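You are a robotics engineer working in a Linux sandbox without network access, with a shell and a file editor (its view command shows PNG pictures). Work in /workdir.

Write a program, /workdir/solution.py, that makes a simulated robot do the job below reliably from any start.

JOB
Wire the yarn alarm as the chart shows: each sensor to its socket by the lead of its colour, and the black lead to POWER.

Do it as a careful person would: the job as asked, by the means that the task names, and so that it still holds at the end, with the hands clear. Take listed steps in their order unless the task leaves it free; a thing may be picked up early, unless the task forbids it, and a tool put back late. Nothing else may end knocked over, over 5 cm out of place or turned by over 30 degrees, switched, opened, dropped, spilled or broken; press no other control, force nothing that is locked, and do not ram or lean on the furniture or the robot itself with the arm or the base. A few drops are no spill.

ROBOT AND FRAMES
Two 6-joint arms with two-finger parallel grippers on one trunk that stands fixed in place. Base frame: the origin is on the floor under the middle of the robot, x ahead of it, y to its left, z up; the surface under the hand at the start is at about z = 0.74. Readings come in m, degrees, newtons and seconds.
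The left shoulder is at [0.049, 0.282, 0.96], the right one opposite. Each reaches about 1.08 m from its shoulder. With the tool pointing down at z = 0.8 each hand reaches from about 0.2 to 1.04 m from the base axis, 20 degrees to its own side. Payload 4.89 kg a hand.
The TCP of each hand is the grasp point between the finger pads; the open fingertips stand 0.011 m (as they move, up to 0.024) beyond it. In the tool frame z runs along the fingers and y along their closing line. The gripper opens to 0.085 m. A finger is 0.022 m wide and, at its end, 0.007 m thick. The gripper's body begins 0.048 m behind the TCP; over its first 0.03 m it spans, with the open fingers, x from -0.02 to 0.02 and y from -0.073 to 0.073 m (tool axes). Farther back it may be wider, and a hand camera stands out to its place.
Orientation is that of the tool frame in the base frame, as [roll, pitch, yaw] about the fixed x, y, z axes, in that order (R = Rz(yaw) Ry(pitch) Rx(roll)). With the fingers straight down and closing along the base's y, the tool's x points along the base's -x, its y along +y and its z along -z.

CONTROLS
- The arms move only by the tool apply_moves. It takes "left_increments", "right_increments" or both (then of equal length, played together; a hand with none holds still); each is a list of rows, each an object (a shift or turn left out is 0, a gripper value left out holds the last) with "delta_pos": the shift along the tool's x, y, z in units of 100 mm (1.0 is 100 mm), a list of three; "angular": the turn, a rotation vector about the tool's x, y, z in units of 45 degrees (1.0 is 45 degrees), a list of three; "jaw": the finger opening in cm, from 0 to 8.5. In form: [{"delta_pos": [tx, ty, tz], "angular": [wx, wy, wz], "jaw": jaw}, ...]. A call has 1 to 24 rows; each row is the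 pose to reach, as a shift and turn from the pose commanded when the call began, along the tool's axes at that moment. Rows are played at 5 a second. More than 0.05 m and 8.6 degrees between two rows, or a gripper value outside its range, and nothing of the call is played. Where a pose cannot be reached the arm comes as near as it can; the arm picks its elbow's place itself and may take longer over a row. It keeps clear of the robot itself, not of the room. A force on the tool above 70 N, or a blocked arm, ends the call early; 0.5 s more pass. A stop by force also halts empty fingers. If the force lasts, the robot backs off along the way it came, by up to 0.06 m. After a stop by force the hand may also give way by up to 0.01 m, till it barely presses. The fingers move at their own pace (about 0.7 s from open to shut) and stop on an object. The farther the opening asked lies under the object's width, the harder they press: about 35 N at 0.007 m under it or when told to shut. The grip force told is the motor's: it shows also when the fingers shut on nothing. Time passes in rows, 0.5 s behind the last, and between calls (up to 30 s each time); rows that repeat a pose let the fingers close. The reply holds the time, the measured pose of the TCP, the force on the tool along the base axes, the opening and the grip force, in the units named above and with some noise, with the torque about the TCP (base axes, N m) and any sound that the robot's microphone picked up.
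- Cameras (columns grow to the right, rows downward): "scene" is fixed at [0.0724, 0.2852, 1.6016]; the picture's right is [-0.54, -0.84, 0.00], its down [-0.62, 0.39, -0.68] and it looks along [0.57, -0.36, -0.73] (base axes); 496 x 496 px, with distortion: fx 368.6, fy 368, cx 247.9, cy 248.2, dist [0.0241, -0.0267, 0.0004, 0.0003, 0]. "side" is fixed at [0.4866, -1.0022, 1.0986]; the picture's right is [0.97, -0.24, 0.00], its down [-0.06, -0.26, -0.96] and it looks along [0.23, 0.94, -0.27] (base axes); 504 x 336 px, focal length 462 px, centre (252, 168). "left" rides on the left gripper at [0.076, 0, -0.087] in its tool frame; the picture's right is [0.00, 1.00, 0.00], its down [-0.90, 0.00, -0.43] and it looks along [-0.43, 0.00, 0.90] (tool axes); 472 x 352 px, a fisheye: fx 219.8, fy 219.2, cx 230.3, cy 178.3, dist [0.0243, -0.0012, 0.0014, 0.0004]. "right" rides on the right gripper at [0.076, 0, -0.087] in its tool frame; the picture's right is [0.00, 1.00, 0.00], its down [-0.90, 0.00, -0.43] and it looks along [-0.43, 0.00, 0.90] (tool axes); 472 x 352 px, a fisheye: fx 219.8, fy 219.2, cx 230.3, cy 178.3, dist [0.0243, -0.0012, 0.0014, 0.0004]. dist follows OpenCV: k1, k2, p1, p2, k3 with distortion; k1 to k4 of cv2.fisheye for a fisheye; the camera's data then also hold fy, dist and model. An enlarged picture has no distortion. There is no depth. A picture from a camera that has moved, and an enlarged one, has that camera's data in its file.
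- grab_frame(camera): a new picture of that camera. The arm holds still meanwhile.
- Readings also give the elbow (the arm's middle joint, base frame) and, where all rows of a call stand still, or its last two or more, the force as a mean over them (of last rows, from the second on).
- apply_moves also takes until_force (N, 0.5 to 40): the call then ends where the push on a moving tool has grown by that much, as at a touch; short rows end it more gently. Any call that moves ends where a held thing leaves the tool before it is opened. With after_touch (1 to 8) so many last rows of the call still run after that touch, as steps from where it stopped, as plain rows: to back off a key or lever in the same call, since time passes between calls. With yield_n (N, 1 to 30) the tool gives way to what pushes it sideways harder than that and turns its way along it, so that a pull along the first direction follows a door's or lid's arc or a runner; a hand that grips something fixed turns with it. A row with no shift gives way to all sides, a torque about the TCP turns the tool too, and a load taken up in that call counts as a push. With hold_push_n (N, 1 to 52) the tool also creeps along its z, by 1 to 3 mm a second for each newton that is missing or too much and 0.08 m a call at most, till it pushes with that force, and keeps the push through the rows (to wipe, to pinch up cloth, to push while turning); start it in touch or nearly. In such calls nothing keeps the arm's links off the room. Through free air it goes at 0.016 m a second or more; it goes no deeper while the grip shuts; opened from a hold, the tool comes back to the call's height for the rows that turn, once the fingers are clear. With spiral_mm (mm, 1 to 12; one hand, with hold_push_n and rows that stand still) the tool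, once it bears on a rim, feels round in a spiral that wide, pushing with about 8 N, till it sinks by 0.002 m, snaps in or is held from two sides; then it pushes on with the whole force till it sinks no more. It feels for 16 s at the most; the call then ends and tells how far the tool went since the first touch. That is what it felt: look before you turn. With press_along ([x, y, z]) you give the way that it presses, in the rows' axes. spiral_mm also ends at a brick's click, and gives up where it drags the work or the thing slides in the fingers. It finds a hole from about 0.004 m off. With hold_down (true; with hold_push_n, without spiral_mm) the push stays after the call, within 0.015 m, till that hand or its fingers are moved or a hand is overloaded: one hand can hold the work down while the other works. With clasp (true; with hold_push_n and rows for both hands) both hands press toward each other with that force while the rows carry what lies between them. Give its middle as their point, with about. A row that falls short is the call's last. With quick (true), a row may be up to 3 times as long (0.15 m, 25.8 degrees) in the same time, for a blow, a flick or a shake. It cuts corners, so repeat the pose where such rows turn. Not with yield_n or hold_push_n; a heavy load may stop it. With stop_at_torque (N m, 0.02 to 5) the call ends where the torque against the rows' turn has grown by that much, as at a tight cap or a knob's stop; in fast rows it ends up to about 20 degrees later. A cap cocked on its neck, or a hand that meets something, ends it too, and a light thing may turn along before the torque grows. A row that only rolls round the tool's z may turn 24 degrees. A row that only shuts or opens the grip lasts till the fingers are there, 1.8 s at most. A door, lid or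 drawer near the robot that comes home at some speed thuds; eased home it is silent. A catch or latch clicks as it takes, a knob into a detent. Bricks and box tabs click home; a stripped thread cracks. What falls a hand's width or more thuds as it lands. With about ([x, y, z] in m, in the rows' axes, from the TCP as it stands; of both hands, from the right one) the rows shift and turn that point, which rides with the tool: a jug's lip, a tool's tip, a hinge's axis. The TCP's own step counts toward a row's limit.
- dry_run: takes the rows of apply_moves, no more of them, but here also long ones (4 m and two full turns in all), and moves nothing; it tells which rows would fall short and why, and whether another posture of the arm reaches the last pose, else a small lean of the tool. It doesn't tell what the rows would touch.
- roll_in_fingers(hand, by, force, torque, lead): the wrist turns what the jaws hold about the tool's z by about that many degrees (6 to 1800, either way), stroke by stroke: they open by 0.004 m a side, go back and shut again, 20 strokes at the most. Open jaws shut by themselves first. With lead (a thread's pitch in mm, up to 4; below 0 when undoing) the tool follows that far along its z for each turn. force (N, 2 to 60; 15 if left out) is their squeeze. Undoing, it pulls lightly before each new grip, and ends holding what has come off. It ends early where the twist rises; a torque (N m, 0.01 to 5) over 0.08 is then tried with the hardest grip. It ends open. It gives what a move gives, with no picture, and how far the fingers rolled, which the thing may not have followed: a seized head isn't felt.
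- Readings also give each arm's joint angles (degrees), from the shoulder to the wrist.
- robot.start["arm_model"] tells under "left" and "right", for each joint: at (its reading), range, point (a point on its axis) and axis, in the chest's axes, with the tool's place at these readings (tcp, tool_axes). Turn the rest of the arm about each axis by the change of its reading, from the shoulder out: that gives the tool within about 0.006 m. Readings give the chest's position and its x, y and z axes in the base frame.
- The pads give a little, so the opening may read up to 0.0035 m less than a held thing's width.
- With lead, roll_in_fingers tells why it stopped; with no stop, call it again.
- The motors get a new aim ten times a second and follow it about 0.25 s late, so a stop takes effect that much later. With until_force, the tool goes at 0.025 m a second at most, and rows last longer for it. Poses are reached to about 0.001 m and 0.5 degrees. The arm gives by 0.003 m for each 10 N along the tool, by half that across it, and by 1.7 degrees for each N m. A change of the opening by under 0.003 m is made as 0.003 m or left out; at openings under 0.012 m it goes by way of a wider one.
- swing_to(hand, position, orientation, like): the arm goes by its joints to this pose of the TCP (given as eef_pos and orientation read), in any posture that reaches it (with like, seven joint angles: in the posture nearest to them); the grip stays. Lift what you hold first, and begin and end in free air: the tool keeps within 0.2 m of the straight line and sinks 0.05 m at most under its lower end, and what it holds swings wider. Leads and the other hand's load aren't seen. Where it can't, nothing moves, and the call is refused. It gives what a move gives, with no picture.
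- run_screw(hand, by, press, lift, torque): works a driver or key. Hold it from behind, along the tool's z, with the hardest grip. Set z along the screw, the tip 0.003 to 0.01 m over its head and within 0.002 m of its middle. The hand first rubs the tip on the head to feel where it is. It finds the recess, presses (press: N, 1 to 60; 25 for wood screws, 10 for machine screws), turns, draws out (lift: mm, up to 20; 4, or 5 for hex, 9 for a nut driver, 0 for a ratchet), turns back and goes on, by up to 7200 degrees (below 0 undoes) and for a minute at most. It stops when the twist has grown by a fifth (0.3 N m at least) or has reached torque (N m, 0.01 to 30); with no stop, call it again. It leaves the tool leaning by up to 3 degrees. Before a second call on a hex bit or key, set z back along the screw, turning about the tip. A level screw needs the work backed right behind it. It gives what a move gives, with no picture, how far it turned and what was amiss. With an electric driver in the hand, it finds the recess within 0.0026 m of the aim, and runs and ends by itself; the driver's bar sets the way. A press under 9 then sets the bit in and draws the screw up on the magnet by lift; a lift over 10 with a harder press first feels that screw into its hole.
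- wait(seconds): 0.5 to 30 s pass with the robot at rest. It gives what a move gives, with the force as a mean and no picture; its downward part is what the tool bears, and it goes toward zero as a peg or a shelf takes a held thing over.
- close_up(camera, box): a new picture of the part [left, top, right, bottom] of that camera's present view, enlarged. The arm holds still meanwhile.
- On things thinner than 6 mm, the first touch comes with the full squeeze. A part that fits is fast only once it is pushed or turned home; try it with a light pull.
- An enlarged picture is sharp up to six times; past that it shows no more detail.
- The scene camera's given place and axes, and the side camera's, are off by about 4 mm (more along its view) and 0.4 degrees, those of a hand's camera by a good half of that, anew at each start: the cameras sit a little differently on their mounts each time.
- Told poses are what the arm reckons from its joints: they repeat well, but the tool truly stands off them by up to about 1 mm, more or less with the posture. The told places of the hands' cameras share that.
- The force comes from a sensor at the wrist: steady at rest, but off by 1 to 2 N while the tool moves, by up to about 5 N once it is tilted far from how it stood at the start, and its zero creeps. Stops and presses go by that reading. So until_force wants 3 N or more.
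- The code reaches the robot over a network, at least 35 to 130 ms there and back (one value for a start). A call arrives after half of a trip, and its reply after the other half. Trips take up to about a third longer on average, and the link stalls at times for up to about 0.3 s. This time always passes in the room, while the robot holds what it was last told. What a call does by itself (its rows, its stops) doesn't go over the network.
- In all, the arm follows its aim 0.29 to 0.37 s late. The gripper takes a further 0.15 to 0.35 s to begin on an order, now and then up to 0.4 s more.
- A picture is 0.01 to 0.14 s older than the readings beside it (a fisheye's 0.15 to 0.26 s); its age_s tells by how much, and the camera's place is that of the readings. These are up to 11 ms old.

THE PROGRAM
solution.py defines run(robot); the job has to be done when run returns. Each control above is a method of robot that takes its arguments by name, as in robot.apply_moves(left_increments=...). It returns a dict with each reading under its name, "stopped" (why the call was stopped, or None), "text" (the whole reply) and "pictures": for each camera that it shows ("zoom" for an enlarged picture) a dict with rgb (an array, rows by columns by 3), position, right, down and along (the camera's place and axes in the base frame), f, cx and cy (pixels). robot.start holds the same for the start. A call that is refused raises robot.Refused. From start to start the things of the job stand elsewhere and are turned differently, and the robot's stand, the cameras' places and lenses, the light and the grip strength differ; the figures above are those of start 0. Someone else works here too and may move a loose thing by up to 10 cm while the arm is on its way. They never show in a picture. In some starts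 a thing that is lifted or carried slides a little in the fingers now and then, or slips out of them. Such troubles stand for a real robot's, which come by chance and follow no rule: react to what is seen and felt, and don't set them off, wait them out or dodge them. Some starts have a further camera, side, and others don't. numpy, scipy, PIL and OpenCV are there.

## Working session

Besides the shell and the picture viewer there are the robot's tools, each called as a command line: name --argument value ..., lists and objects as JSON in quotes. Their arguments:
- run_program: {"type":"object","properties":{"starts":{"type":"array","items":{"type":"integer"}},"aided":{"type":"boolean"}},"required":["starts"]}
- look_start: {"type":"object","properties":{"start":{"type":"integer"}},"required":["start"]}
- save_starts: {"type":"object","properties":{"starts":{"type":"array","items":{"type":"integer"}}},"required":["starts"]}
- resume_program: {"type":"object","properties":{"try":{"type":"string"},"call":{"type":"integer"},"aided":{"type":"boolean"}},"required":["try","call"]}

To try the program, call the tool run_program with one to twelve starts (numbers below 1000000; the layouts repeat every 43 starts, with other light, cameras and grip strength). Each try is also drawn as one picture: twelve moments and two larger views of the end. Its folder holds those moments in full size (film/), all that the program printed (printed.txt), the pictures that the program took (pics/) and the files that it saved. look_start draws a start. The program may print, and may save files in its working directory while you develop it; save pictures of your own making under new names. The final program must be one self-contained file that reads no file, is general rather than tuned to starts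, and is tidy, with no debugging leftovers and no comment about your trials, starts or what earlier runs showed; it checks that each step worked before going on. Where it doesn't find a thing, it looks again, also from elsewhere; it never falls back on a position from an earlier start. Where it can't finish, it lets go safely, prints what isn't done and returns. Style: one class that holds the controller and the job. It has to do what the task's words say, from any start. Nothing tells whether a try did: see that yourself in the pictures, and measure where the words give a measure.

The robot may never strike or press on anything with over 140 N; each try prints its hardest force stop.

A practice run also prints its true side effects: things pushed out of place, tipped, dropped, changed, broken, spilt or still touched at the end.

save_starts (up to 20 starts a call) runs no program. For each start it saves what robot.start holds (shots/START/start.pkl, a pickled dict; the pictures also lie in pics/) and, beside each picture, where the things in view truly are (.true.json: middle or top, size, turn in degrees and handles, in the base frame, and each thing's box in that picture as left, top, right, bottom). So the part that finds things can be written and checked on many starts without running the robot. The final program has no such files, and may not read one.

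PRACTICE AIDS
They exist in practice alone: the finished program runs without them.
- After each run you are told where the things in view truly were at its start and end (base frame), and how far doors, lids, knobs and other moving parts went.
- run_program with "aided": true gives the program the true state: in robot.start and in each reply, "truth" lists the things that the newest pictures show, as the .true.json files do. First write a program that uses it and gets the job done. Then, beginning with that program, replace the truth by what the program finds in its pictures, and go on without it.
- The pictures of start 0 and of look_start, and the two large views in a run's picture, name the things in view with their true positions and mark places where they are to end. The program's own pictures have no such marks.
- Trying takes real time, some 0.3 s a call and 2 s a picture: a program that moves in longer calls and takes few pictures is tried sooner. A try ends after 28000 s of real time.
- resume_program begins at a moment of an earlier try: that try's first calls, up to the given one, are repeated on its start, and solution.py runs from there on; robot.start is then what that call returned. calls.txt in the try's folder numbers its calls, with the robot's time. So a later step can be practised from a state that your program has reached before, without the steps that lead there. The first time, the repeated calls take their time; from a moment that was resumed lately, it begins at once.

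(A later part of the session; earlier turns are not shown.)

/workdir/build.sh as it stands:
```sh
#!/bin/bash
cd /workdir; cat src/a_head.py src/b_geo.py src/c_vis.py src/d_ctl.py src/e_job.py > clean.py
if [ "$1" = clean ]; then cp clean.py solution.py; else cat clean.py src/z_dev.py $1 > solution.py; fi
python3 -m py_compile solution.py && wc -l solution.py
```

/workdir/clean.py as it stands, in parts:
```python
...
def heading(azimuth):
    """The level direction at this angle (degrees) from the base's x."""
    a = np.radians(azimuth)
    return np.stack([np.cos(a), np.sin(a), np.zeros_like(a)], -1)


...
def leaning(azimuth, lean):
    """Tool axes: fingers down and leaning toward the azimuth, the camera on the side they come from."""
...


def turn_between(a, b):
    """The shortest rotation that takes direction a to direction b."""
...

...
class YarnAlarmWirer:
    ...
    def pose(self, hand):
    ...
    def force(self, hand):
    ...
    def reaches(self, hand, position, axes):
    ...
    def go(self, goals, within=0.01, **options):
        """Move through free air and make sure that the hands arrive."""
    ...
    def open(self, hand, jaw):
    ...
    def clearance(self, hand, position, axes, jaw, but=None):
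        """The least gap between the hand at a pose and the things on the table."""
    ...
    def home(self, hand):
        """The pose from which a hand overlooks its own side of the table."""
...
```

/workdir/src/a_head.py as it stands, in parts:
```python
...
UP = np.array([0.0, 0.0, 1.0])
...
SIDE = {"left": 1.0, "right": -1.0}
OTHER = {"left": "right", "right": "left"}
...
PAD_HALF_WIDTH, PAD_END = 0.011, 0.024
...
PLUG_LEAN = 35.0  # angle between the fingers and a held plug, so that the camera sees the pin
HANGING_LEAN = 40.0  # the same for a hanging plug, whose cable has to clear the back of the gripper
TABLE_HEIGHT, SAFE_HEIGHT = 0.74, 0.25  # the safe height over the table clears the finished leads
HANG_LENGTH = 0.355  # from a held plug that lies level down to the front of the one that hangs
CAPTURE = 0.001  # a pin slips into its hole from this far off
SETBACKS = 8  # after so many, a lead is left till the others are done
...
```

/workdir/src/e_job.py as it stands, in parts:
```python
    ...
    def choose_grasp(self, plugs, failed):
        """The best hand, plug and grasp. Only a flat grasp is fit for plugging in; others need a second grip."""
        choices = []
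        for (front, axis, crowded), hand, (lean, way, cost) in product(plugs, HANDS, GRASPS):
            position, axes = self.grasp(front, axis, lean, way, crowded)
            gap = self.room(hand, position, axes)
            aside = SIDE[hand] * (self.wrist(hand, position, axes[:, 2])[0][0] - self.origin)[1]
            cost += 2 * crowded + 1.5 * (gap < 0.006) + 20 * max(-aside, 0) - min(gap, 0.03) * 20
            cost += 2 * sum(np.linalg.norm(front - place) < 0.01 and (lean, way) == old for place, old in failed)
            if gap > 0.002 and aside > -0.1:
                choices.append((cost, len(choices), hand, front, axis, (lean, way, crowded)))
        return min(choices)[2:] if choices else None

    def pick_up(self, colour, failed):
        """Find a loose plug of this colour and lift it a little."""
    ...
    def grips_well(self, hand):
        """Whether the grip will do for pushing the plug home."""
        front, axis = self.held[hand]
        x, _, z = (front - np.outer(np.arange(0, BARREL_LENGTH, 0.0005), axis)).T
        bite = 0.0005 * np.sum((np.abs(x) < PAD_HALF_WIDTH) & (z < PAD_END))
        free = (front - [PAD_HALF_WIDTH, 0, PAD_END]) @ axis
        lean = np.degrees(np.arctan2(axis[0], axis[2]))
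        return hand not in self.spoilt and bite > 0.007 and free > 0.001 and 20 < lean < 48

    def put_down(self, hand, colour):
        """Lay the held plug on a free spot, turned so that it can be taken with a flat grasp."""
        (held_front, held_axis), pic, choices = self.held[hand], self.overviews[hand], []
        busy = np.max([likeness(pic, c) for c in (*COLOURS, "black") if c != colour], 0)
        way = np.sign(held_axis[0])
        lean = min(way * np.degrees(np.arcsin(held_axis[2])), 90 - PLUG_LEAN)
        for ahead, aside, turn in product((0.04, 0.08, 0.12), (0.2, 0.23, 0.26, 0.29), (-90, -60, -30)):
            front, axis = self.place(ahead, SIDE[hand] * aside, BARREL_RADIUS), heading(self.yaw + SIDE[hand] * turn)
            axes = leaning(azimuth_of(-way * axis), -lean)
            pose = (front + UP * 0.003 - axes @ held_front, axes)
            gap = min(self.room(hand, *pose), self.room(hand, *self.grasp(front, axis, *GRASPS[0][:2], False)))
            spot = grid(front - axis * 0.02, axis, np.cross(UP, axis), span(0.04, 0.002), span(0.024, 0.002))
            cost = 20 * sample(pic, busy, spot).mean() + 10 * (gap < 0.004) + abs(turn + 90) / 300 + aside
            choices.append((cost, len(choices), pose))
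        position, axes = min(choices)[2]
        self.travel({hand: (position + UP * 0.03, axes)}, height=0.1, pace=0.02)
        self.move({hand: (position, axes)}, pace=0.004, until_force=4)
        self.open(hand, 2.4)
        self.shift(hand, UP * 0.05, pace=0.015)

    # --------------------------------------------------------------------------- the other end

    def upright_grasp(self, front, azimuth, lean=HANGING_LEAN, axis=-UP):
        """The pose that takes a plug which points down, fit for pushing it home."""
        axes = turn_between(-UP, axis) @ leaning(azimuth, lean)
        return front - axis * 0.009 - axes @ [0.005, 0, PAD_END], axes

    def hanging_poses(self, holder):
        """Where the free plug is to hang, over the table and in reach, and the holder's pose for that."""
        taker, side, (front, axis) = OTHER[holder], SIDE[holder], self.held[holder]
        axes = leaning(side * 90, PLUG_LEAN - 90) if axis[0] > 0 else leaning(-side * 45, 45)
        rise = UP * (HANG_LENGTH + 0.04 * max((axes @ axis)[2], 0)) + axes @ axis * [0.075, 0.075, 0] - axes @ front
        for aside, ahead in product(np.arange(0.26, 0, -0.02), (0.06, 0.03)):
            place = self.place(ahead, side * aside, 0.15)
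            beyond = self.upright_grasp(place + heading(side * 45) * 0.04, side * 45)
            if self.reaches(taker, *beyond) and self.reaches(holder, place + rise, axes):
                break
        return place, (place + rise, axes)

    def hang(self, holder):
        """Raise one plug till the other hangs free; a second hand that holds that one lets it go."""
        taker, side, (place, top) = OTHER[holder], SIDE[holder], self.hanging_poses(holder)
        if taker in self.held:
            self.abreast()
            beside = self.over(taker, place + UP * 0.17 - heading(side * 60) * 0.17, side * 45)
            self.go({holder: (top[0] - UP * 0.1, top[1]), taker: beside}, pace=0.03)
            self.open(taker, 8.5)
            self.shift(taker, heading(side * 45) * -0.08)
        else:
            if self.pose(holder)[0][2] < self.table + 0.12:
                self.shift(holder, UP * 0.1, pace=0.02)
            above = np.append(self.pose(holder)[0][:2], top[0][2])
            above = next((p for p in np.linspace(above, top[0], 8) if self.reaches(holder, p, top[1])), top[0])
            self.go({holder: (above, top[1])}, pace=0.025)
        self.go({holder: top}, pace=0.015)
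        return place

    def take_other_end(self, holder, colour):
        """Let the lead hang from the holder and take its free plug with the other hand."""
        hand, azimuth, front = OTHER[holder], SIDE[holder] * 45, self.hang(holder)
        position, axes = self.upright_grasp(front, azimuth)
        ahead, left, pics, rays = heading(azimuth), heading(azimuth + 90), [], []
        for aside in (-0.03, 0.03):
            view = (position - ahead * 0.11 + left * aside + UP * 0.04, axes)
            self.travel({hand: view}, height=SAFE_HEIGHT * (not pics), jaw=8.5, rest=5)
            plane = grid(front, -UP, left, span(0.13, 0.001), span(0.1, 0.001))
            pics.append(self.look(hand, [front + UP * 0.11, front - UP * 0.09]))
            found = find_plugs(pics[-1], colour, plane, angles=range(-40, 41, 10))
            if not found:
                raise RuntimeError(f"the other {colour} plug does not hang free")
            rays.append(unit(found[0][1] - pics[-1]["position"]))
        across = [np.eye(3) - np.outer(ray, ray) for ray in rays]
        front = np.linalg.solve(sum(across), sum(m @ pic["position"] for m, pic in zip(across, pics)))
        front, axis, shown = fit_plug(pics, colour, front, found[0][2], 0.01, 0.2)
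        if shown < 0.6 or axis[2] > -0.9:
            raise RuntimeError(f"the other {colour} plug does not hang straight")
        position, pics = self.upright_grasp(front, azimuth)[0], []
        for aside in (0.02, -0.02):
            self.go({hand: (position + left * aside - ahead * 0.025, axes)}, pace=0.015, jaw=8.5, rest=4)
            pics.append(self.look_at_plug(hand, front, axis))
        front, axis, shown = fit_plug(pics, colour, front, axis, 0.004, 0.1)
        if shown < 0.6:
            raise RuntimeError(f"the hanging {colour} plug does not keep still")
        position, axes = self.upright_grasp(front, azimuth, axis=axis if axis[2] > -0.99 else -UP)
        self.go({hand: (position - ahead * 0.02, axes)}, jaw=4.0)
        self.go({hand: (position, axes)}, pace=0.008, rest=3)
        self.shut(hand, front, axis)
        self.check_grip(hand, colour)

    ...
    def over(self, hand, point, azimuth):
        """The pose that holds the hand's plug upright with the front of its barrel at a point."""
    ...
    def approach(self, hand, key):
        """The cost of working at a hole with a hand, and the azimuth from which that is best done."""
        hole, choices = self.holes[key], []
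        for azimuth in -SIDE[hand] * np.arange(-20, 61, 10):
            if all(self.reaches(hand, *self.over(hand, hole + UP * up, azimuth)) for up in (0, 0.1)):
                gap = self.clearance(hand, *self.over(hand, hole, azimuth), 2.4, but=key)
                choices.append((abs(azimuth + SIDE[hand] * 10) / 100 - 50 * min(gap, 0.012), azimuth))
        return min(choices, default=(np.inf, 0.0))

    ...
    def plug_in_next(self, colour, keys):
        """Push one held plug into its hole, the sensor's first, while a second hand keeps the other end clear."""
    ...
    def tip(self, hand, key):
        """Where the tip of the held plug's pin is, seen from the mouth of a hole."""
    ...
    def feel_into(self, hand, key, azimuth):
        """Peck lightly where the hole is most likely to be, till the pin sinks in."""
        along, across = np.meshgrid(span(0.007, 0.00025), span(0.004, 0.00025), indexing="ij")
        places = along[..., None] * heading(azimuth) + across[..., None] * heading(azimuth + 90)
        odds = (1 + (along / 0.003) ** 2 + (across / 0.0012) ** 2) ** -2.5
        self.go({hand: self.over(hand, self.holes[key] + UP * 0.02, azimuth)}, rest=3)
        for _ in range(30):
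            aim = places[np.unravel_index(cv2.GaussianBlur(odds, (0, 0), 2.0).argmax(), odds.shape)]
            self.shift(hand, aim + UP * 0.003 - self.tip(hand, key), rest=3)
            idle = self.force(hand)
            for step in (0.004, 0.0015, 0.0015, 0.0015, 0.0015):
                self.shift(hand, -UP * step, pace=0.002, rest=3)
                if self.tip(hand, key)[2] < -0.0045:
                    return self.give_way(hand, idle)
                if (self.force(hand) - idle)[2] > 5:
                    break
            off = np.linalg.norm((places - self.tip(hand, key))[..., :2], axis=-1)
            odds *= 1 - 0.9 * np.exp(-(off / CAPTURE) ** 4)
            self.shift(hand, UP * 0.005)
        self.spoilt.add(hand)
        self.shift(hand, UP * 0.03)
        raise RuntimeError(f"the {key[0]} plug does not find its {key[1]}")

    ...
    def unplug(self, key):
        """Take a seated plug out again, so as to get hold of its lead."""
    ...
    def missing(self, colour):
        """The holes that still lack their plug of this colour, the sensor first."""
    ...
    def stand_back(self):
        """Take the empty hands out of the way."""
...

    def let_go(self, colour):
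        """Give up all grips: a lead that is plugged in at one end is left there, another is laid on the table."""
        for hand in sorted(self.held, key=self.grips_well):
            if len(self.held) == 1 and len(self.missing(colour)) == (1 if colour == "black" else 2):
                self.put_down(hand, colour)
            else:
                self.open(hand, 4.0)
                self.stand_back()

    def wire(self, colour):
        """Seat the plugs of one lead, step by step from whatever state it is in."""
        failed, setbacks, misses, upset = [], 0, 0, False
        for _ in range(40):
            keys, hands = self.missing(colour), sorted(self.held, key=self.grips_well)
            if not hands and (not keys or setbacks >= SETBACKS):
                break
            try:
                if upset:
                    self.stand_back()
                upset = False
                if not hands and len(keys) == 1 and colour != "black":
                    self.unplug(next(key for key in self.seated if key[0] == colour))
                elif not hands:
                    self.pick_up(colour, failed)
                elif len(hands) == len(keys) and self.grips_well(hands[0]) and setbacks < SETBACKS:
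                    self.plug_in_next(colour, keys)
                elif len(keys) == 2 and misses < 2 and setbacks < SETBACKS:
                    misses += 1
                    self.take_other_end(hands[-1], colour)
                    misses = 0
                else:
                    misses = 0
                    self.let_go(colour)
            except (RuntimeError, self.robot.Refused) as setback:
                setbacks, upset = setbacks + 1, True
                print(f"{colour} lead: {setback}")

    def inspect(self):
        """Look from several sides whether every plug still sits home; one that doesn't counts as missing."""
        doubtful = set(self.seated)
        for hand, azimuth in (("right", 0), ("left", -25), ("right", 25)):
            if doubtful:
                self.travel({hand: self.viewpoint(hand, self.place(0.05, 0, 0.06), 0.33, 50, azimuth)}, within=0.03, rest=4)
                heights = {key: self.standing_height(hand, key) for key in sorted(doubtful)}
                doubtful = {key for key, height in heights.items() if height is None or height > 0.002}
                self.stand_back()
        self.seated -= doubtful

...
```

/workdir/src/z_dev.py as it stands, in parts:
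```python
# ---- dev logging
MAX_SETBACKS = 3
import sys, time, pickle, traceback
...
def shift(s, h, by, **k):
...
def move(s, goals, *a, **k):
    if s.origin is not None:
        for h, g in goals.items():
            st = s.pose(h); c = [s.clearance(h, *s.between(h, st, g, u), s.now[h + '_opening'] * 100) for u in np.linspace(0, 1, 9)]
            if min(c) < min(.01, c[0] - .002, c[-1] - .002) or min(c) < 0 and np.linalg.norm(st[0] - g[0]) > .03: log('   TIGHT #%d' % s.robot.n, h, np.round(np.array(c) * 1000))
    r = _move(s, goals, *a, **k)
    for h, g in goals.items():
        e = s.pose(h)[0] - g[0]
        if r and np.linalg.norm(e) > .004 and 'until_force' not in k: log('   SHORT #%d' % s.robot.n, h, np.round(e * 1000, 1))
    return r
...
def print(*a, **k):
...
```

View /workdir/v/a.png

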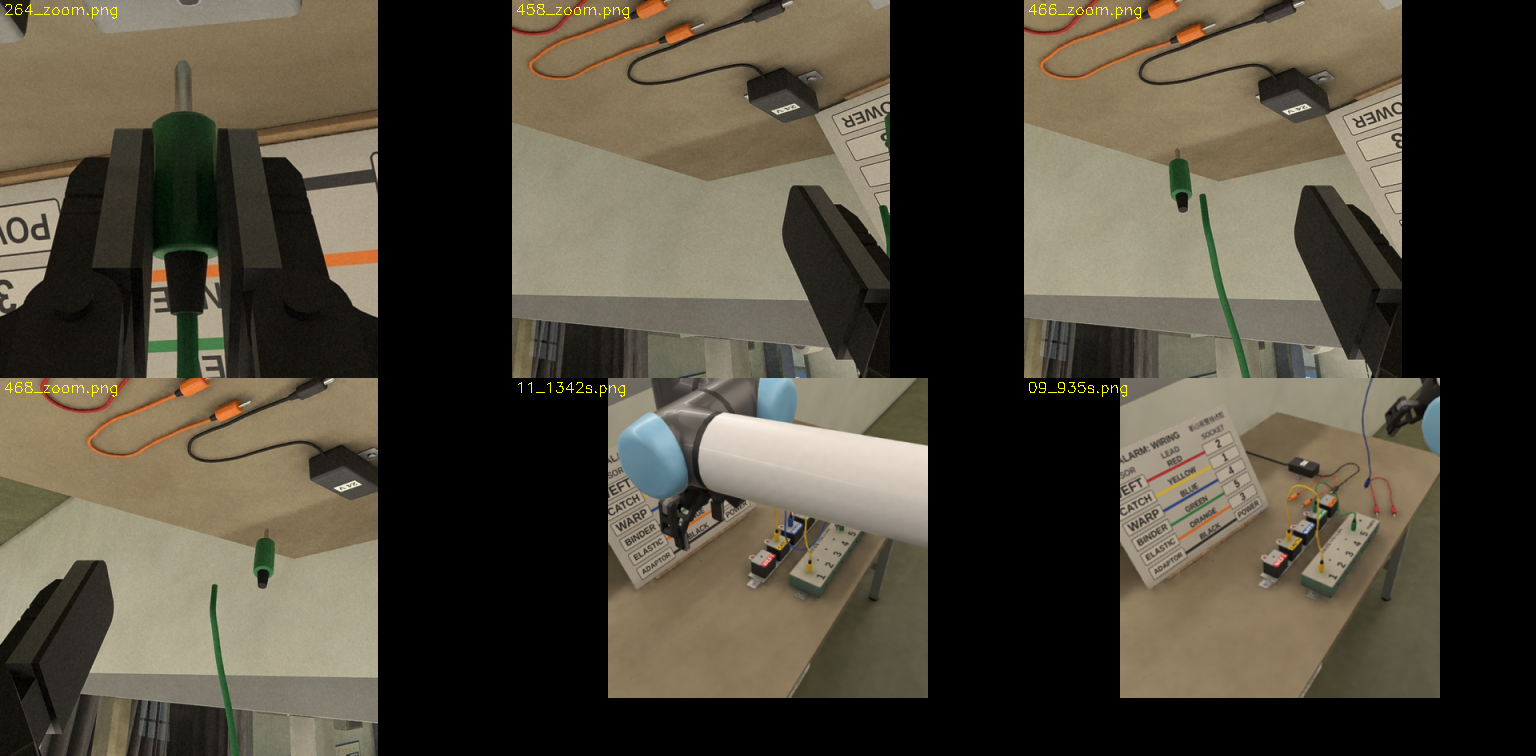

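```bash
cd /workdir
python3 - <<'EOF'
def sub(f, a, b):
    s = open(f).read(); assert s.count(a) == 1, (f, a, s.count(a)); open(f, 'w').write(s.replace(a, b))
def between(f, a, b, new):
    s = open(f).read(); i = s.index(a); j = s.index(b, i); open(f, 'w').write(s[:i] + new + s[j:])
f='src/e_job.py'
sub('src/a_head.py', "HANGING_LEAN = 40.0", "HANGING_LEAN = 38.0")
between(f, "    def upright_grasp(", "    def hanging_poses(", '''    def upright_grasp(self, front, azimuth, lean=HANGING_LEAN, axis=-UP):
        """The pose that takes a plug which points more or less down, fit for pushing it home."""
        away = np.degrees(np.arctan2(axis @ heading(azimuth), -axis[2]))
        axes = turn_between(-UP, axis) @ leaning(azimuth, min(lean - 0.65 * min(away, 0), 58 - away))
        return front - axis * 0.009 - axes @ [0.005, 0, PAD_END], axes

''')
between(f, "    def hanging_poses(", "    def take_other_end(", '''    def hanging_poses(self, holder):
        """Where the free plug is to hang, over the table and in reach, and the holder's pose for that."""
        side, (front, axis) = SIDE[holder], self.held[holder]
        axes = leaning(side * 90, PLUG_LEAN - 90)
        rise = UP * HANG_LENGTH + axes @ axis * [0.075, 0.075, 0] - axes @ front
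        for aside, ahead in product(np.arange(0.26, 0, -0.02), (0.06, 0.03)):
            place = self.place(ahead, side * aside, HANG_HEIGHT)
            beyond = self.upright_grasp(place + heading(side * 45) * 0.04, side * 45)
            if self.reaches(OTHER[holder], *beyond) and self.reaches(holder, place + rise, axes):
                break
        return place, (place + rise, axes)

    def hang(self, holder, calm):
        """Raise one plug till the other hangs free; to calm that one, touch it down on the table once more."""
        place, top = self.hanging_poses(holder)
        if self.pose(holder)[0][2] < self.table + 0.12:
            self.shift(holder, UP * 0.1, pace=0.02)
        above = np.append(self.pose(holder)[0][:2], top[0][2])
        above = next((p for p in np.linspace(above, top[0], 8) if self.reaches(holder, p, top[1])), top[0])
        self.go({holder: (above, top[1])}, pace=0.025)
        self.go({holder: top}, pace=0.015)
        if calm:
            self.shift(holder, -UP * (HANG_HEIGHT + 0.01), pace=0.02, rest=6)
            self.shift(holder, UP * 0.06, pace=0.004)
            self.go({holder: top}, pace=0.015)
        return place

''')
sub('src/a_head.py', "HANG_LENGTH = 0.355  # from a held plug that lies level down to the front of the one that hangs\n", "HANG_LENGTH, HANG_HEIGHT = 0.355, 0.15  # a hanging plug: how far under the held one, and over the table\n")
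sub(f, "def take_other_end(self, holder, colour):", "def take_other_end(self, holder, colour, calm):")
sub(f, "self.hang(holder)\n", "self.hang(holder, calm)\n")
sub(f, "if shown < 0.6 or axis[2] > -0.9:", "if shown < 0.6 or axis[2] > -0.8:")
sub(f, '''        position, axes = self.upright_grasp(front, azimuth, axis=axis if axis[2] > -0.99 else -UP)
''', '''        position, axes = self.upright_grasp(front, azimuth, axis=axis)
''')
sub(f, "20 < lean < 48", "20 < lean < 55")
sub(f, "                choices.append((abs(azimuth + SIDE[hand] * 10) / 100 - 50 * min(gap, 0.012), azimuth))\n",
 "                if gap > 0:\n                    choices.append((abs(azimuth + SIDE[hand] * 10) / 100 - 50 * min(gap, 0.012), azimuth))\n")
sub(f, "gap = self.clearance(hand, *self.over(hand, hole, azimuth), 2.4, but=key)", "gap = self.clearance(hand, *self.over(hand, hole + UP * 0.003, azimuth), 2.0, but=key)")
sub(f, '''        self.go({hand: self.over(hand, self.holes[key] + UP * 0.02, azimuth)}, rest=3)
''', '''        self.go({hand: self.over(hand, self.holes[key] + UP * 0.02, azimuth)}, rest=3)
        surface = -0.0004
''')
sub(f, "for step in (0.004, 0.0015, 0.0015, 0.0015, 0.0015):", "for step in (0.0045, 0.002, 0.002, 0.002):")
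sub(f, "if self.tip(hand, key)[2] < -0.0045:", "if self.tip(hand, key)[2] < surface - 0.0023:")
sub(f, "if (self.force(hand) - idle)[2] > 5:", "if (self.force(hand) - idle)[2] > 4.5:")
sub(f, '''            odds *= 1 - 0.9''', '''            surface = max(surface, self.tip(hand, key)[2])
            odds *= 1 - 0.9''')
sub(f, "for _ in range(30):", "for _ in range(20):")
sub(f, '''            cost += 2 * sum(np.linalg.norm(front - place) < 0.01 and (lean, way) == old for place, old in failed)
''', '''            cost += 2 * sum(np.linalg.norm(front - place) < 0.02 and old in (None, (lean, way)) for place, old in failed)
''')
sub(f, "        self.open(hand, 2.4)\n        self.shift(hand, UP * 0.05, pace=0.015)\n", "        self.open(hand, 2.4)\n        self.shift(hand, UP * 0.05, pace=0.015)\n        return position + axes @ held_front\n")
between(f, "    def let_go(self", "    def inspect(", '''    def wire(self, colour):
        """Seat the plugs of one lead, step by step from whatever state it is in."""
        failed, setbacks, misses, upset = [], 0, 0, False
        for _ in range(50):
            keys, hands = self.missing(colour), sorted(self.held, key=self.grips_well)
            if not hands and (not keys or setbacks >= SETBACKS):
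                break
            anchored = len(keys) == 1 and colour != "black"
            try:
                if upset:
                    upset = False
                    self.stand_back()
                elif not hands and anchored:
                    self.unplug(next(key for key in self.seated if key[0] == colour))
                elif not hands:
                    self.pick_up(colour, failed)
                elif self.grips_well(hands[0]) and setbacks < SETBACKS and misses < 3:
                    if len(hands) < len(keys):
                        misses += 1
                        self.take_other_end(hands[0], colour, calm=misses > 1 or setbacks > 0)
                    else:
                        misses = 0
                        self.plug_in_next(colour, keys)
                elif len(hands) == 2 or anchored:
                    self.open(hands[0], 4.0)
                    upset = True
                else:
                    failed += [(self.put_down(hands[0], colour), None)] * (misses // 3 * 3)
                    misses = 0
            except (RuntimeError, self.robot.Refused) as setback:
                setbacks, upset = setbacks + 1, True
                print(f"{colour} lead: {setback}")

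''')
sub(f, "elif self.grips_well(hands[0]) and setbacks < SETBACKS and misses < 3:", "elif self.grips_well(hands[0]) and setbacks < SETBACKS and (misses < 3 or len(hands) == 2):")
sub('src/z_dev.py', "MAX_SETBACKS = 3", "MAX_SETBACKS = 4")
sub('src/z_dev.py', "np.linalg.norm(e) > .004 and", "np.linalg.norm(e) > .006 and")
EOF
./build.sh
```

```text
1232 solution.py
```

run_program --starts '[0,11,30,3,8,21,23,36]' --aided true

```text
start 0: the program ran to its end; ended at 921 s after 471 calls; force stops 0; side effects: ya red lead b is still touched; ya red lead is still touched; picture: runs/020_start0/film.png
truly, at the start (base frame, m): red lead middle [0.678, -0.447, 0.743]; red plug middle [0.628, -0.349, 0.746], turned -171.0 degrees; red plug middle [0.674, -0.337, 0.746], turned 38.0 degrees; yellow lead middle [0.772, 0.394, 0.744]; yellow plug middle [0.746, 0.288, 0.747], turned -134.0 degrees; yellow plug middle [0.795, 0.286, 0.747], turned -20.0 degrees; blue lead middle [0.611, 0.335, 0.743]; blue plug middle [0.61, 0.226, 0.746], turned -174.0 degrees; blue plug middle [0.657, 0.236, 0.746], turned 20.0 degrees; green lead middle [0.784, 0.296, 0.743]; green plug middle [0.798, 0.187, 0.746], turned 26.0 degrees; green plug middle [0.843, 0.203, 0.746], turned 47.0 degrees; orange lead middle [0.752, -0.344, 0.743]; orange plug middle [0.684, -0.258, 0.746], turned -161.0 degrees; orange plug middle [0.727, -0.238, 0.746], turned -174.0 degrees; power lead middle [0.842, -0.413, 0.742]
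truly, at the end (base frame, m): red lead middle [0.717, 0.147, 1.159]; red plug middle [0.712, 0.133, 0.989], turned 103.0 degrees; red plug middle [0.739, 0.145, 1.245], turned 179.0 degrees; yellow lead middle [0.762, 0.084, 0.822]; yellow plug middle [0.679, 0.06, 0.791], turned 165.0 degrees; yellow plug middle [0.791, 0.018, 0.801], turned 50.0 degrees; blue lead middle [0.771, -0.093, 0.826]; blue plug middle [0.791, -0.05, 0.801], turned 163.0 degrees; blue plug middle [0.679, -0.072, 0.791], turned 41.0 degrees; green lead middle [0.739, -0.073, 0.817]; green plug middle [0.791, -0.118, 0.801], turned -15.0 degrees; green plug middle [0.679, -0.116, 0.791], turned -108.0 degrees; orange lead middle [0.769, -0.094, 0.831]; orange plug middle [0.791, -0.186, 0.801], turned 5.0 degrees; orange plug middle [0.679, -0.028, 0.791], turned 135.0 degrees; power lead middle [0.842, -0.413, 0.742]
red lead: the red plug does not go home in its sensor
red lead: the red plug does not go home in its socket
red lead: the other red plug does not hang straight
red lead: the other red plug does not hang straight
seated 8

start 11: the program ran to its end; ended at 695 s after 385 calls; force stops 0; side effects: none; picture: runs/020_start11/film.png
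truly, at the start (base frame, m): red lead middle [0.66, -0.321, 0.743]; red plug middle [0.623, -0.222, 0.746], turned 41.0 degrees; red plug middle [0.669, -0.209, 0.746], turned 107.0 degrees; yellow lead middle [0.842, 0.288, 0.743]; yellow plug middle [0.829, 0.18, 0.746], turned 173.0 degrees; yellow plug middle [0.877, 0.185, 0.746], turned 179.0 degrees; blue lead middle [0.647, 0.385, 0.743]; blue plug middle [0.614, 0.281, 0.746], turned 168.0 degrees; blue plug middle [0.662, 0.277, 0.746], turned 3.0 degrees; green lead middle [0.786, 0.392, 0.743]; green plug middle [0.734, 0.295, 0.746], turned -12.0 degrees; green plug middle [0.78, 0.282, 0.746], turned 147.0 degrees; orange lead middle [0.681, -0.383, 0.744]; orange plug middle [0.658, -0.275, 0.746], turned -180.0 degrees; orange plug middle [0.706, -0.277, 0.746], turned 178.0 degrees; power lead middle [0.86, -0.379, 0.742]
truly, at the end (base frame, m): red lead middle [0.66, -0.321, 0.743]; red plug middle [0.623, -0.222, 0.746], turned 32.0 degrees; red plug middle [0.669, -0.209, 0.746], turned 144.0 degrees; yellow lead middle [0.742, 0.076, 0.896]; yellow plug middle [0.791, 0.068, 0.801], turned 62.0 degrees; yellow plug middle [0.679, 0.11, 0.791], turned 167.0 degrees; blue lead middle [0.758, -0.046, 0.823]; blue plug middle [0.791, 0.0, 0.801], turned 165.0 degrees; blue plug middle [0.679, -0.022, 0.791], turned 43.0 degrees; green lead middle [0.754, -0.096, 0.809]; green plug middle [0.791, -0.068, 0.801], turned 167.0 degrees; green plug middle [0.679, -0.066, 0.791], turned 53.0 degrees; orange lead middle [0.707, -0.071, 0.804]; orange plug middle [0.713, -0.005, 0.786], turned 10.0 degrees; orange plug middle [0.791, -0.136, 0.804], turned 8.0 degrees; power lead middle [0.86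, -0.379, 0.742]
orange lead: the orange plug does not go home in its sensor
orange lead: the plug has left the left hand
orange lead: no orange plug was found within reach
orange lead: no orange plug was found within reach
seated 6

start 30: the program ran to its end; ended at 865 s after 487 calls; force stops 0; side effects: none; picture: runs/020_start30/film.png
truly, at the start (base frame, m): red lead middle [0.754, -0.256, 0.743]; red plug middle [0.729, -0.149, 0.746], turned 176.0 degrees; red plug middle [0.777, -0.149, 0.746], turned 21.0 degrees; yellow lead middle [1.032, 0.36, 0.743]; yellow plug middle [0.952, 0.284, 0.746], turned 133.0 degrees; yellow plug middle [0.992, 0.257, 0.746], turned 139.0 degrees; blue lead middle [0.731, 0.457, 0.743]; blue plug middle [0.721, 0.348, 0.746], turned 179.0 degrees; blue plug middle [0.768, 0.354, 0.746], turned 15.0 degrees; green lead middle [0.843, 0.506, 0.743]; green plug middle [0.845, 0.396, 0.746], turned 18.0 degrees; green plug middle [0.891, 0.408, 0.746], turned 174.0 degrees; orange lead middle [0.831, -0.314, 0.743]; orange plug middle [0.825, -0.205, 0.746], turned 164.0 degrees; orange plug middle [0.872, -0.212, 0.746], turned 151.0 degrees; power lead middle [0.925, -0.248, 0.742]
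truly, at the end (base frame, m): red lead middle [0.867, 0.155, 0.843]; red plug middle [0.779, 0.166, 0.791], turned 5.0 degrees; red plug middle [0.891, 0.236, 0.801], turned 130.0 degrees; yellow lead middle [0.857, 0.237, 0.824]; yellow plug middle [0.779, 0.21, 0.791], turned 179.0 degrees; yellow plug middle [0.891, 0.168, 0.801], turned 42.0 degrees; blue lead middle [0.87, 0.057, 0.826]; blue plug middle [0.891, 0.1, 0.801], turned 160.0 degrees; blue plug middle [0.779, 0.078, 0.791], turned 45.0 degrees; green lead middle [0.835, 0.074, 0.816]; green plug middle [0.779, 0.034, 0.791], turned 56.0 degrees; green plug middle [0.891, 0.032, 0.801], turned 175.0 degrees; orange lead middle [0.868, 0.056, 0.83]; orange plug middle [0.891, -0.036, 0.801], turned 8.0 degrees; orange plug middle [0.779, 0.122, 0.791], turned 130.0 degrees; power lead middle [0.874, -0.119, 0.782]
All leads are plugged in.
seated 11

start 3: the program ran to its end; ended at 780 s after 419 calls; force stops 0; side effects: none; picture: runs/020_start3/film.png
truly, at the start (base frame, m): red lead middle [0.687, -0.417, 0.743]; red plug middle [0.638, -0.32, 0.746], turned -171.0 degrees; red plug middle [0.685, -0.31, 0.746], turned 27.0 degrees; yellow lead middle [0.811, 0.207, 0.743]; yellow plug middle [0.822, 0.098, 0.746], turned -175.0 degrees; yellow plug middle [0.867, 0.113, 0.746], turned -169.0 degrees; blue lead middle [0.682, 0.218, 0.743]; blue plug middle [0.628, 0.124, 0.746], turned 8.0 degrees; blue plug middle [0.674, 0.107, 0.746], turned 3.0 degrees; green lead middle [0.707, 0.299, 0.744]; green plug middle [0.686, 0.19, 0.746], turned -4.0 degrees; green plug middle [0.737, 0.194, 0.746], turned 5.0 degrees; orange lead middle [0.712, -0.509,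 0.743]; orange plug middle [0.704, -0.4, 0.746], turned 166.0 degrees; orange plug middle [0.751, -0.407, 0.746], turned 150.0 degrees; power lead middle [0.84, -0.473, 0.742]
truly, at the end (base frame, m): red lead middle [0.749, -0.029, 0.851]; red plug middle [0.679, -0.034, 0.791], turned 137.0 degrees; red plug middle [0.791, 0.036, 0.801], turned 21.0 degrees; yellow lead middle [0.756, 0.022, 0.853]; yellow plug middle [0.791, -0.032, 0.801], turned 65.0 degrees; yellow plug middle [0.679, 0.01, 0.791], turned 162.0 degrees; blue lead middle [0.726, -0.074, 0.85]; blue plug middle [0.679, -0.122, 0.791], turned 50.0 degrees; blue plug middle [0.791, -0.1, 0.801], turned 172.0 degrees; green lead middle [0.731, -0.124, 0.847]; green plug middle [0.679, -0.166, 0.791], turned 55.0 degrees; green plug middle [0.791, -0.168, 0.801], turned 178.0 degrees; orange lead middle [0.733, -0.154, 0.878]; orange plug middle [0.679, -0.078, 0.791], turned 120.0 degrees; orange plug middle [0.791, -0.236, 0.801], turned 12.0 degrees; power lead middle [0.773, -0.32, 0.783]
All leads are plugged in.
seated 11

start 8: the program ran to its end; ended at 891 s after 502 calls; force stops 0; side effects: none; picture: runs/020_start8/film.png
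truly, at the start (base frame, m): red lead middle [0.754, -0.361, 0.743]; red plug middle [0.727, -0.255, 0.746], turned 177.0 degrees; red plug middle [0.774, -0.254, 0.746], turned 25.0 degrees; yellow lead middle [0.906, 0.28, 0.743]; yellow plug middle [0.936, 0.176, 0.746], turned 153.0 degrees; yellow plug middle [0.979, 0.198, 0.746], turned -174.0 degrees; blue lead middle [0.783, 0.313, 0.743]; blue plug middle [0.739, 0.212, 0.746], turned 161.0 degrees; blue plug middle [0.787, 0.205, 0.746], turned -2.0 degrees; green lead middle [0.878, 0.361, 0.744]; green plug middle [0.84, 0.261, 0.746], turned 171.0 degrees; green plug middle [0.873, 0.252, 0.746], turned 170.0 degrees; orange lead middle [0.892, -0.43, 0.743]; orange plug middle [0.831, -0.339, 0.746], turned -166.0 degrees; orange plug middle [0.876, -0.321, 0.746], turned -179.0 degrees; power lead middle [0.949, -0.408, 0.744]
truly, at the end (base frame, m): red lead middle [0.857, 0.007, 0.816]; red plug middle [0.779, 0.016, 0.791], turned 135.0 degrees; red plug middle [0.891, 0.085, 0.801], turned 5.0 degrees; yellow lead middle [0.85, 0.097, 0.82]; yellow plug middle [0.779, 0.06, 0.791], turned 61.0 degrees; yellow plug middle [0.891, 0.018, 0.801], turned -39.0 degrees; blue lead middle [0.871, -0.092, 0.826]; blue plug middle [0.891, -0.05, 0.801], turned 173.0 degrees; blue plug middle [0.779, -0.072, 0.791], turned 38.0 degrees; green lead middle [0.835, -0.076, 0.817]; green plug middle [0.779, -0.116, 0.791], turned 58.0 degrees; green plug middle [0.891, -0.118, 0.801], turned 171.0 degrees; orange lead middle [0.87, -0.094, 0.831]; orange plug middle [0.891, -0.186, 0.801], turned 5.0 degrees; orange plug middle [0.779, -0.028, 0.791], turned 133.0 degrees; power lead middle [0.873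, -0.271, 0.782]
All leads are plugged in.
seated 11

start 21: the program ran to its end; ended at 725 s after 360 calls; force stops 0; side effects: ya orange lead b is still touched; picture: runs/020_start21/film.png
truly, at the start (base frame, m): red lead middle [0.75, -0.326, 0.743]; red plug middle [0.68, -0.242, 0.746], turned -158.0 degrees; red plug middle [0.723, -0.22, 0.746], turned 50.0 degrees; yellow lead middle [0.834, 0.309, 0.744]; yellow plug middle [0.866, 0.206, 0.746], turned -149.0 degrees; yellow plug middle [0.908, 0.227, 0.746], turned -151.0 degrees; blue lead middle [0.696, 0.311, 0.743]; blue plug middle [0.664, 0.207, 0.746], turned 163.0 degrees; blue plug middle [0.712, 0.203, 0.746], turned 8.0 degrees; green lead middle [0.762, 0.368, 0.743]; green plug middle [0.745, 0.259, 0.746], turned 17.0 degrees; green plug middle [0.793, 0.264, 0.747], turned -81.0 degrees; orange lead middle [0.918, -0.252, 0.743]; orange plug middle [0.908, -0.143, 0.746], turned 166.0 degrees; orange plug middle [0.955, -0.149, 0.746], turned 157.0 degrees; power lead middle [0.891, -0.357, 0.743]
truly, at the end (base frame, m): red lead middle [0.75, -0.326, 0.743]; red plug middle [0.68, -0.242, 0.746], turned -158.0 degrees; red plug middle [0.723, -0.22, 0.746], turned 50.0 degrees; yellow lead middle [0.798, 0.12, 0.888]; yellow plug middle [0.841, 0.068, 0.801], turned 70.0 degrees; yellow plug middle [0.729, 0.11, 0.791], turned 166.0 degrees; blue lead middle [0.776, 0.02, 0.866]; blue plug middle [0.729, -0.022, 0.791], turned 54.0 degrees; blue plug middle [0.841, 0.0, 0.801], turned 169.0 degrees; green lead middle [0.802, -0.098, 0.812]; green plug middle [0.841, -0.068, 0.801], turned 169.0 degrees; green plug middle [0.729, -0.066, 0.791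], turned 51.0 degrees; orange lead middle [0.794, 0.174, 1.062]; orange plug middle [0.8, 0.155, 0.869], turned -39.0 degrees; orange plug middle [0.789, 0.197, 1.245], turned 118.0 degrees; power lead middle [0.891, -0.357, 0.743]
orange lead: the orange plug does not go home in its sensor
orange lead: the other orange plug does not hang free
orange lead: the other orange plug does not hang free
orange lead: the other orange plug does not hang free
seated 6

start 23: the program ran to its end; ended at 851 s after 496 calls; force stops 0; side effects: none; picture: runs/020_start23/film.png
truly, at the start (base frame, m): red lead middle [0.636, -0.308, 0.743]; red plug middle [0.609, -0.202, 0.746], turned 176.0 degrees; red plug middle [0.656, -0.2, 0.746], turned 6.0 degrees; yellow lead middle [0.862, 0.369, 0.743]; yellow plug middle [0.836, 0.263, 0.746], turned 166.0 degrees; yellow plug middle [0.884, 0.262, 0.746], turned 172.0 degrees; blue lead middle [0.615, 0.412, 0.743]; blue plug middle [0.631, 0.304, 0.746], turned -164.0 degrees; blue plug middle [0.676, 0.322, 0.746], turned 30.0 degrees; green lead middle [0.754, 0.465, 0.743]; green plug middle [0.751, 0.356, 0.746], turned 15.0 degrees; green plug middle [0.798, 0.365, 0.746], turned 171.0 degrees; orange lead middle [0.667, -0.185, 0.743]; orange plug middle [0.629, -0.089, 0.746], turned 141.0 degrees; orange plug middle [0.668, -0.116, 0.746], turned 49.0 degrees; power lead middle [0.854, -0.269, 0.742]
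truly, at the end (base frame, m): red lead middle [0.756, 0.163, 0.845]; red plug middle [0.679, 0.166, 0.791], turned 130.0 degrees; red plug middle [0.791, 0.236, 0.801], turned 9.0 degrees; yellow lead middle [0.757, 0.222, 0.854]; yellow plug middle [0.791, 0.168, 0.801], turned 60.0 degrees; yellow plug middle [0.679, 0.21, 0.791], turned 171.0 degrees; blue lead middle [0.769, 0.058, 0.827]; blue plug middle [0.791, 0.1, 0.801], turned 167.0 degrees; blue plug middle [0.679, 0.078, 0.791], turned 43.0 degrees; green lead middle [0.735, 0.076, 0.821]; green plug middle [0.679, 0.034, 0.791], turned 60.0 degrees; green plug middle [0.791, 0.032, 0.801], turned 171.0 degrees; orange lead middle [0.763, 0.073, 0.835]; orange plug middle [0.791, -0.036, 0.801], turned 7.0 degrees; orange plug middle [0.679, 0.122, 0.791], turned -144.0 degrees; power lead middle [0.773, -0.12, 0.783]
All leads are plugged in.
seated 11

start 36: the program ran to its end; ended at 884 s after 484 calls; force stops 0; side effects: none; picture: runs/020_start36/film.png
truly, at the start (base frame, m): red lead middle [0.766, -0.439, 0.743]; red plug middle [0.729, -0.344, 0.746], turned -161.0 degrees; red plug middle [0.774, -0.326, 0.746], turned 29.0 degrees; yellow lead middle [0.916, 0.26, 0.743]; yellow plug middle [0.903, 0.151, 0.746], turned 173.0 degrees; yellow plug middle [0.951, 0.156, 0.746], turned 179.0 degrees; blue lead middle [0.788, 0.312, 0.743]; blue plug middle [0.738, 0.216, 0.746], turned 0.0 degrees; blue plug middle [0.775, 0.205, 0.746], turned -10.0 degrees; green lead middle [0.786, 0.24, 0.743]; green plug middle [0.754, 0.133, 0.746], turned 176.0 degrees; green plug middle [0.802, 0.133, 0.746], turned 173.0 degrees; orange lead middle [0.817,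 -0.51, 0.743]; orange plug middle [0.815, -0.401, 0.746], turned 161.0 degrees; orange plug middle [0.862, -0.41, 0.746], turned 148.0 degrees; power lead middle [0.955, -0.46, 0.742]
truly, at the end (base frame, m): red lead middle [0.854, 0.024, 0.808]; red plug middle [0.891, 0.036, 0.801], turned 6.0 degrees; red plug middle [0.779, -0.034, 0.791], turned 123.0 degrees; yellow lead middle [0.857, 0.037, 0.823]; yellow plug middle [0.779, 0.01, 0.791], turned 172.0 degrees; yellow plug middle [0.891, -0.032, 0.801], turned 52.0 degrees; blue lead middle [0.863, -0.144, 0.828]; blue plug middle [0.891, -0.1, 0.801], turned 172.0 degrees; blue plug middle [0.779, -0.122, 0.791], turned 39.0 degrees; green lead middle [0.846, -0.19, 0.805]; green plug middle [0.891, -0.168, 0.801], turned 163.0 degrees; green plug middle [0.779, -0.166, 0.791], turned 58.0 degrees; orange lead middle [0.824, -0.161, 0.873]; orange plug middle [0.779, -0.078, 0.791], turned 123.0 degrees; orange plug middle [0.891, -0.236, 0.801], turned 8.0 degrees; power lead middle [0.873, -0.32, 0.782]
All leads are plugged in.
seated 11
```

```bash
cd /workdir; for s in 0 11 21; do echo == $s; grep -B22 -A12 -m1 -E "does not go home" runs/020_start$s/log.txt | cut -c1-190; done
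```

```text
== 0
#350 t=660 press_shoulder right 10.0
   SHORT #351 right [-0.8  0.1 -8.2]
   #353 right 32 |  | snap [0.7854, 0.0847, 0.8399] F [-2.8, -1.7, 33.9] 0.0112
   SHORT #354 right [-0.7  0.1 -7.7]
   push True False
   SHORT #356 right [  2.2   0.2 -12.8]
      fit 1 moved [-0.1  0.1  2.2] turn 0.5 shown 0.82 [0.7911 0.0851 0.7939] [-0.0079 -0.0049 -1.    ]
   standing 4.2
#357 t=675 press_shoulder right 10.0
   #360 right 32 |  | None [0.7869, 0.0847, 0.8478] F [-1.3, -0.4, 32.5] 0.006
   SHORT #361 right [ 0.1  0.  -8.9]
   push False False
   SHORT #363 right [  0.3  -0.2 -10.6]
      fit 1 moved [0.  0.2 2.4] turn 0.2 shown 1.00 [0.7912 0.0852 0.7941] [-0.0015  0.0031 -1.    ]
   standing 4.4
#364 t=691 press_shoulder right 10.0
   #367 right 32 |  | None [0.7866, 0.0844, 0.8462] F [-0.1, 0.5, 28.5] 0.0065
   SHORT #368 right [-0.1  0.  -6.9]
   push False False
   SHORT #370 right [-0.2 -0.9 -9.8]
      fit 1 moved [0.  0.1 2.4] turn 0.3 shown 1.00 [0.7912 0.0851 0.7941] [-0.0014  0.0055 -1.    ]
   standing 4.4
!! red lead: the red plug does not go home in its sensor
#373 t=711 take_other_end left red
   #375 left None |  | pop [0.7213, 0.2737, 1.2545] F [0.8, 0.2, -0.2] 0.0127
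      fit 2 moved [12.   7.9 -8.6] turn 5.5 shown 1.00 [0.7487 0.1611 0.8539] [-0.201   0.1731 -0.9642]
      fit 2 moved [ 2.1  1.3 -1.2] turn 3.7 shown 1.00 [0.7508 0.1623 0.8527] [-0.141   0.1966 -0.9703]
      fit 1 moved [-0.1  0.  -0.1] turn 0.3 shown 1.00 [0.751  0.162  0.8525] [-0.1475  0.1964 -0.9694]
   #393 grip right [10.6  0.1 30.5] ang 38.2 ok 0.0127 est-true(tool) [-0.8  0.2  0.6] tilt 14 est 75.8
#393 t=754 plug_in_next red
      fit 1 moved [ 0.2 -0.3 -0.5] turn 0.3 shown 1.00 [0.7915 0.0851 0.8195] [ 0.002   0.0044 -1.    ]
   #399 grip right [10.8 -0.2 31. ] ang 37.9 ok 0.0127 est-true(tool) [-0.  -0.1  0.7] tilt 4 est 89.7
#399 t=768 feel_into right ('red', 'sensor') 10.0
   PECKS 1 ('red', 'sensor') right [] -> [-1.4  0.7 -3.8]
#406 t=781 push_home right ('red', 'sensor') 10.0
== 11
   push False front h 51.0
#301 t=554 press_shoulder right 10.0
   SHORT #302 right [ 0.8 -0.8 -7.5]
   #304 right 32 |  | None [0.7865, -0.1372, 0.8324] F [-2.2, 0.3, 16.5] 0.0128
   push False False
   SHORT #307 right [-0.4  0.3 -6.1]
      fit 1 moved [-0.2  0.   2.1] turn 0.9 shown 1.00 [ 0.7902 -0.1353  0.7941] [-0.0133 -0.0077 -0.9999]
   standing 4.1
#308 t=569 press_shoulder right 10.0
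   #311 right 32 |  | snap [0.7853, -0.136, 0.8452] F [-3.9, 0.4, 24.5] 0.0067
   SHORT #312 right [ 0.2  0.1 -7.8]
   push True False
   SHORT #314 right [ 1.5  0.4 -8.2]
      fit 1 moved [-0.3  0.1  1.9] turn 1.3 shown 1.00 [ 0.7902 -0.1352  0.7939] [-0.0142 -0.0172 -0.9998]
   standing 3.9
#315 t=584 press_shoulder right 10.0
   #318 right 32 |  | None [0.7851, -0.1362, 0.844] F [-5.1, 0.3, 24.3] 0.0067
   SHORT #319 right [-0.1 -0.6 -6.3]
   push False False
   SHORT #321 right [ 1.   0.3 -7.9]
      fit 1 moved [-0.1  0.   1.4] turn 1.2 shown 1.00 [ 0.7903 -0.1353  0.7934] [-0.0072 -0.0199 -0.9998]
   standing 3.4
!! orange lead: the orange plug does not go home in its sensor
#324 t=603 take_other_end left orange
   #326 left None | stopped in row 7 (left hand): the held thing left the tool | thud [0.7199, 0.0514, 1.1639] F [-1.5, -1.5, 1.2] 0.0
!! orange lead: the plug has left the left hand
#329 t=615 pick_up orange
      fit 1 moved [ 8.8 -3.4 -0.1] turn 39.6 shown 0.25 [ 0.7269 -0.0601  0.7465] [ 0.6913  0.7225 -0.0113]
   plugs [] -> None
   plugs [] -> None
      fit 1 moved [-4.6  2.6  0. ] turn 14.2 shown 0.50 [ 0.8343 -0.094   0.7467] [ 0.7154  0.6987 -0.0002]
      fit 1 moved [ 6.7 -5.   0.1] turn 20.8 shown 0.36 [ 0.7658 -0.0548  0.7467] [0.7804 0.6253 0.004 ]
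      fit 1 moved [-3.   2.2  0. ] turn 9.1 shown 0.07 [ 0.7206 -0.0852  0.7467] [-0.6315 -0.7754  0.0004]
   plugs [] -> None
   plugs [] -> None
== 21
   #298 right 22 |  | None [0.8234, -0.1385, 0.8219] F [-0.4, 1.3, 21.9] 0.013
   push False front h 51.4
#300 t=587 press_shoulder right 10.0
   SHORT #301 right [ 0.   0.1 -7.5]
   #303 right 32 |  | snap [0.8352, -0.1359, 0.8431] F [-1.5, 0.6, 35.3] 0.0068
   SHORT #304 right [ 0.2  0.  -9.2]
   push True False
   SHORT #306 right [  0.7  -0.3 -14. ]
      fit 1 moved [-0.1 -0.2  2.2] turn 0.7 shown 1.00 [ 0.8399 -0.1353  0.7949] [-0.0127  0.0006 -0.9999]
   standing 4.2
#307 t=602 press_shoulder right 10.0
   #310 right 32 |  | None [0.8346, -0.1348, 0.848] F [-0.7, 1.3, 31.0] 0.0061
   SHORT #311 right [-0.1 -0.1 -8.1]
   push False False
   SHORT #313 right [ 1.2 -0.9 -8.8]
      fit 1 moved [-0.2  0.1  1. ] turn 1.4 shown 1.00 [ 0.8399 -0.1349  0.7937] [-0.0078 -0.0225 -0.9997]
   standing 3.0
#314 t=618 press_shoulder right 10.0
   #317 right 32 | stopped in row 14 (right hand): F | None [0.8344, -0.1352, 0.8506] F [0.3, 1.1, 5.5] 0.0061
   push False False
      fit 1 moved [-0.2  0.   2.2] turn 1.2 shown 1.00 [ 0.8399 -0.135   0.7948] [-0.0102 -0.0192 -0.9998]
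   standing 4.2
!! orange lead: the orange plug does not go home in its sensor
#322 t=636 take_other_end left orange
   #324 left None |  | pop [0.7707, 0.0522, 1.2545] F [0.5, 0.8, -2.5] 0.013
!! orange lead: the other orange plug does not hang free
#336 t=674 take_other_end left orange
!! orange lead: the other orange plug does not hang free
#349 t=702 take_other_end left orange
!! orange lead: the other orange plug does not hang free
LOOKUP dev stop
end 360 725.2 [('blue', 'sensor'), ('blue', 'socket'), ('green', 'sensor'), ('green', 'socket'), ('yellow', 'sensor'), ('yellow', 'socket')] 1348 {'apply_moves': 1151, 'grab_frame': 21, 'clo
```

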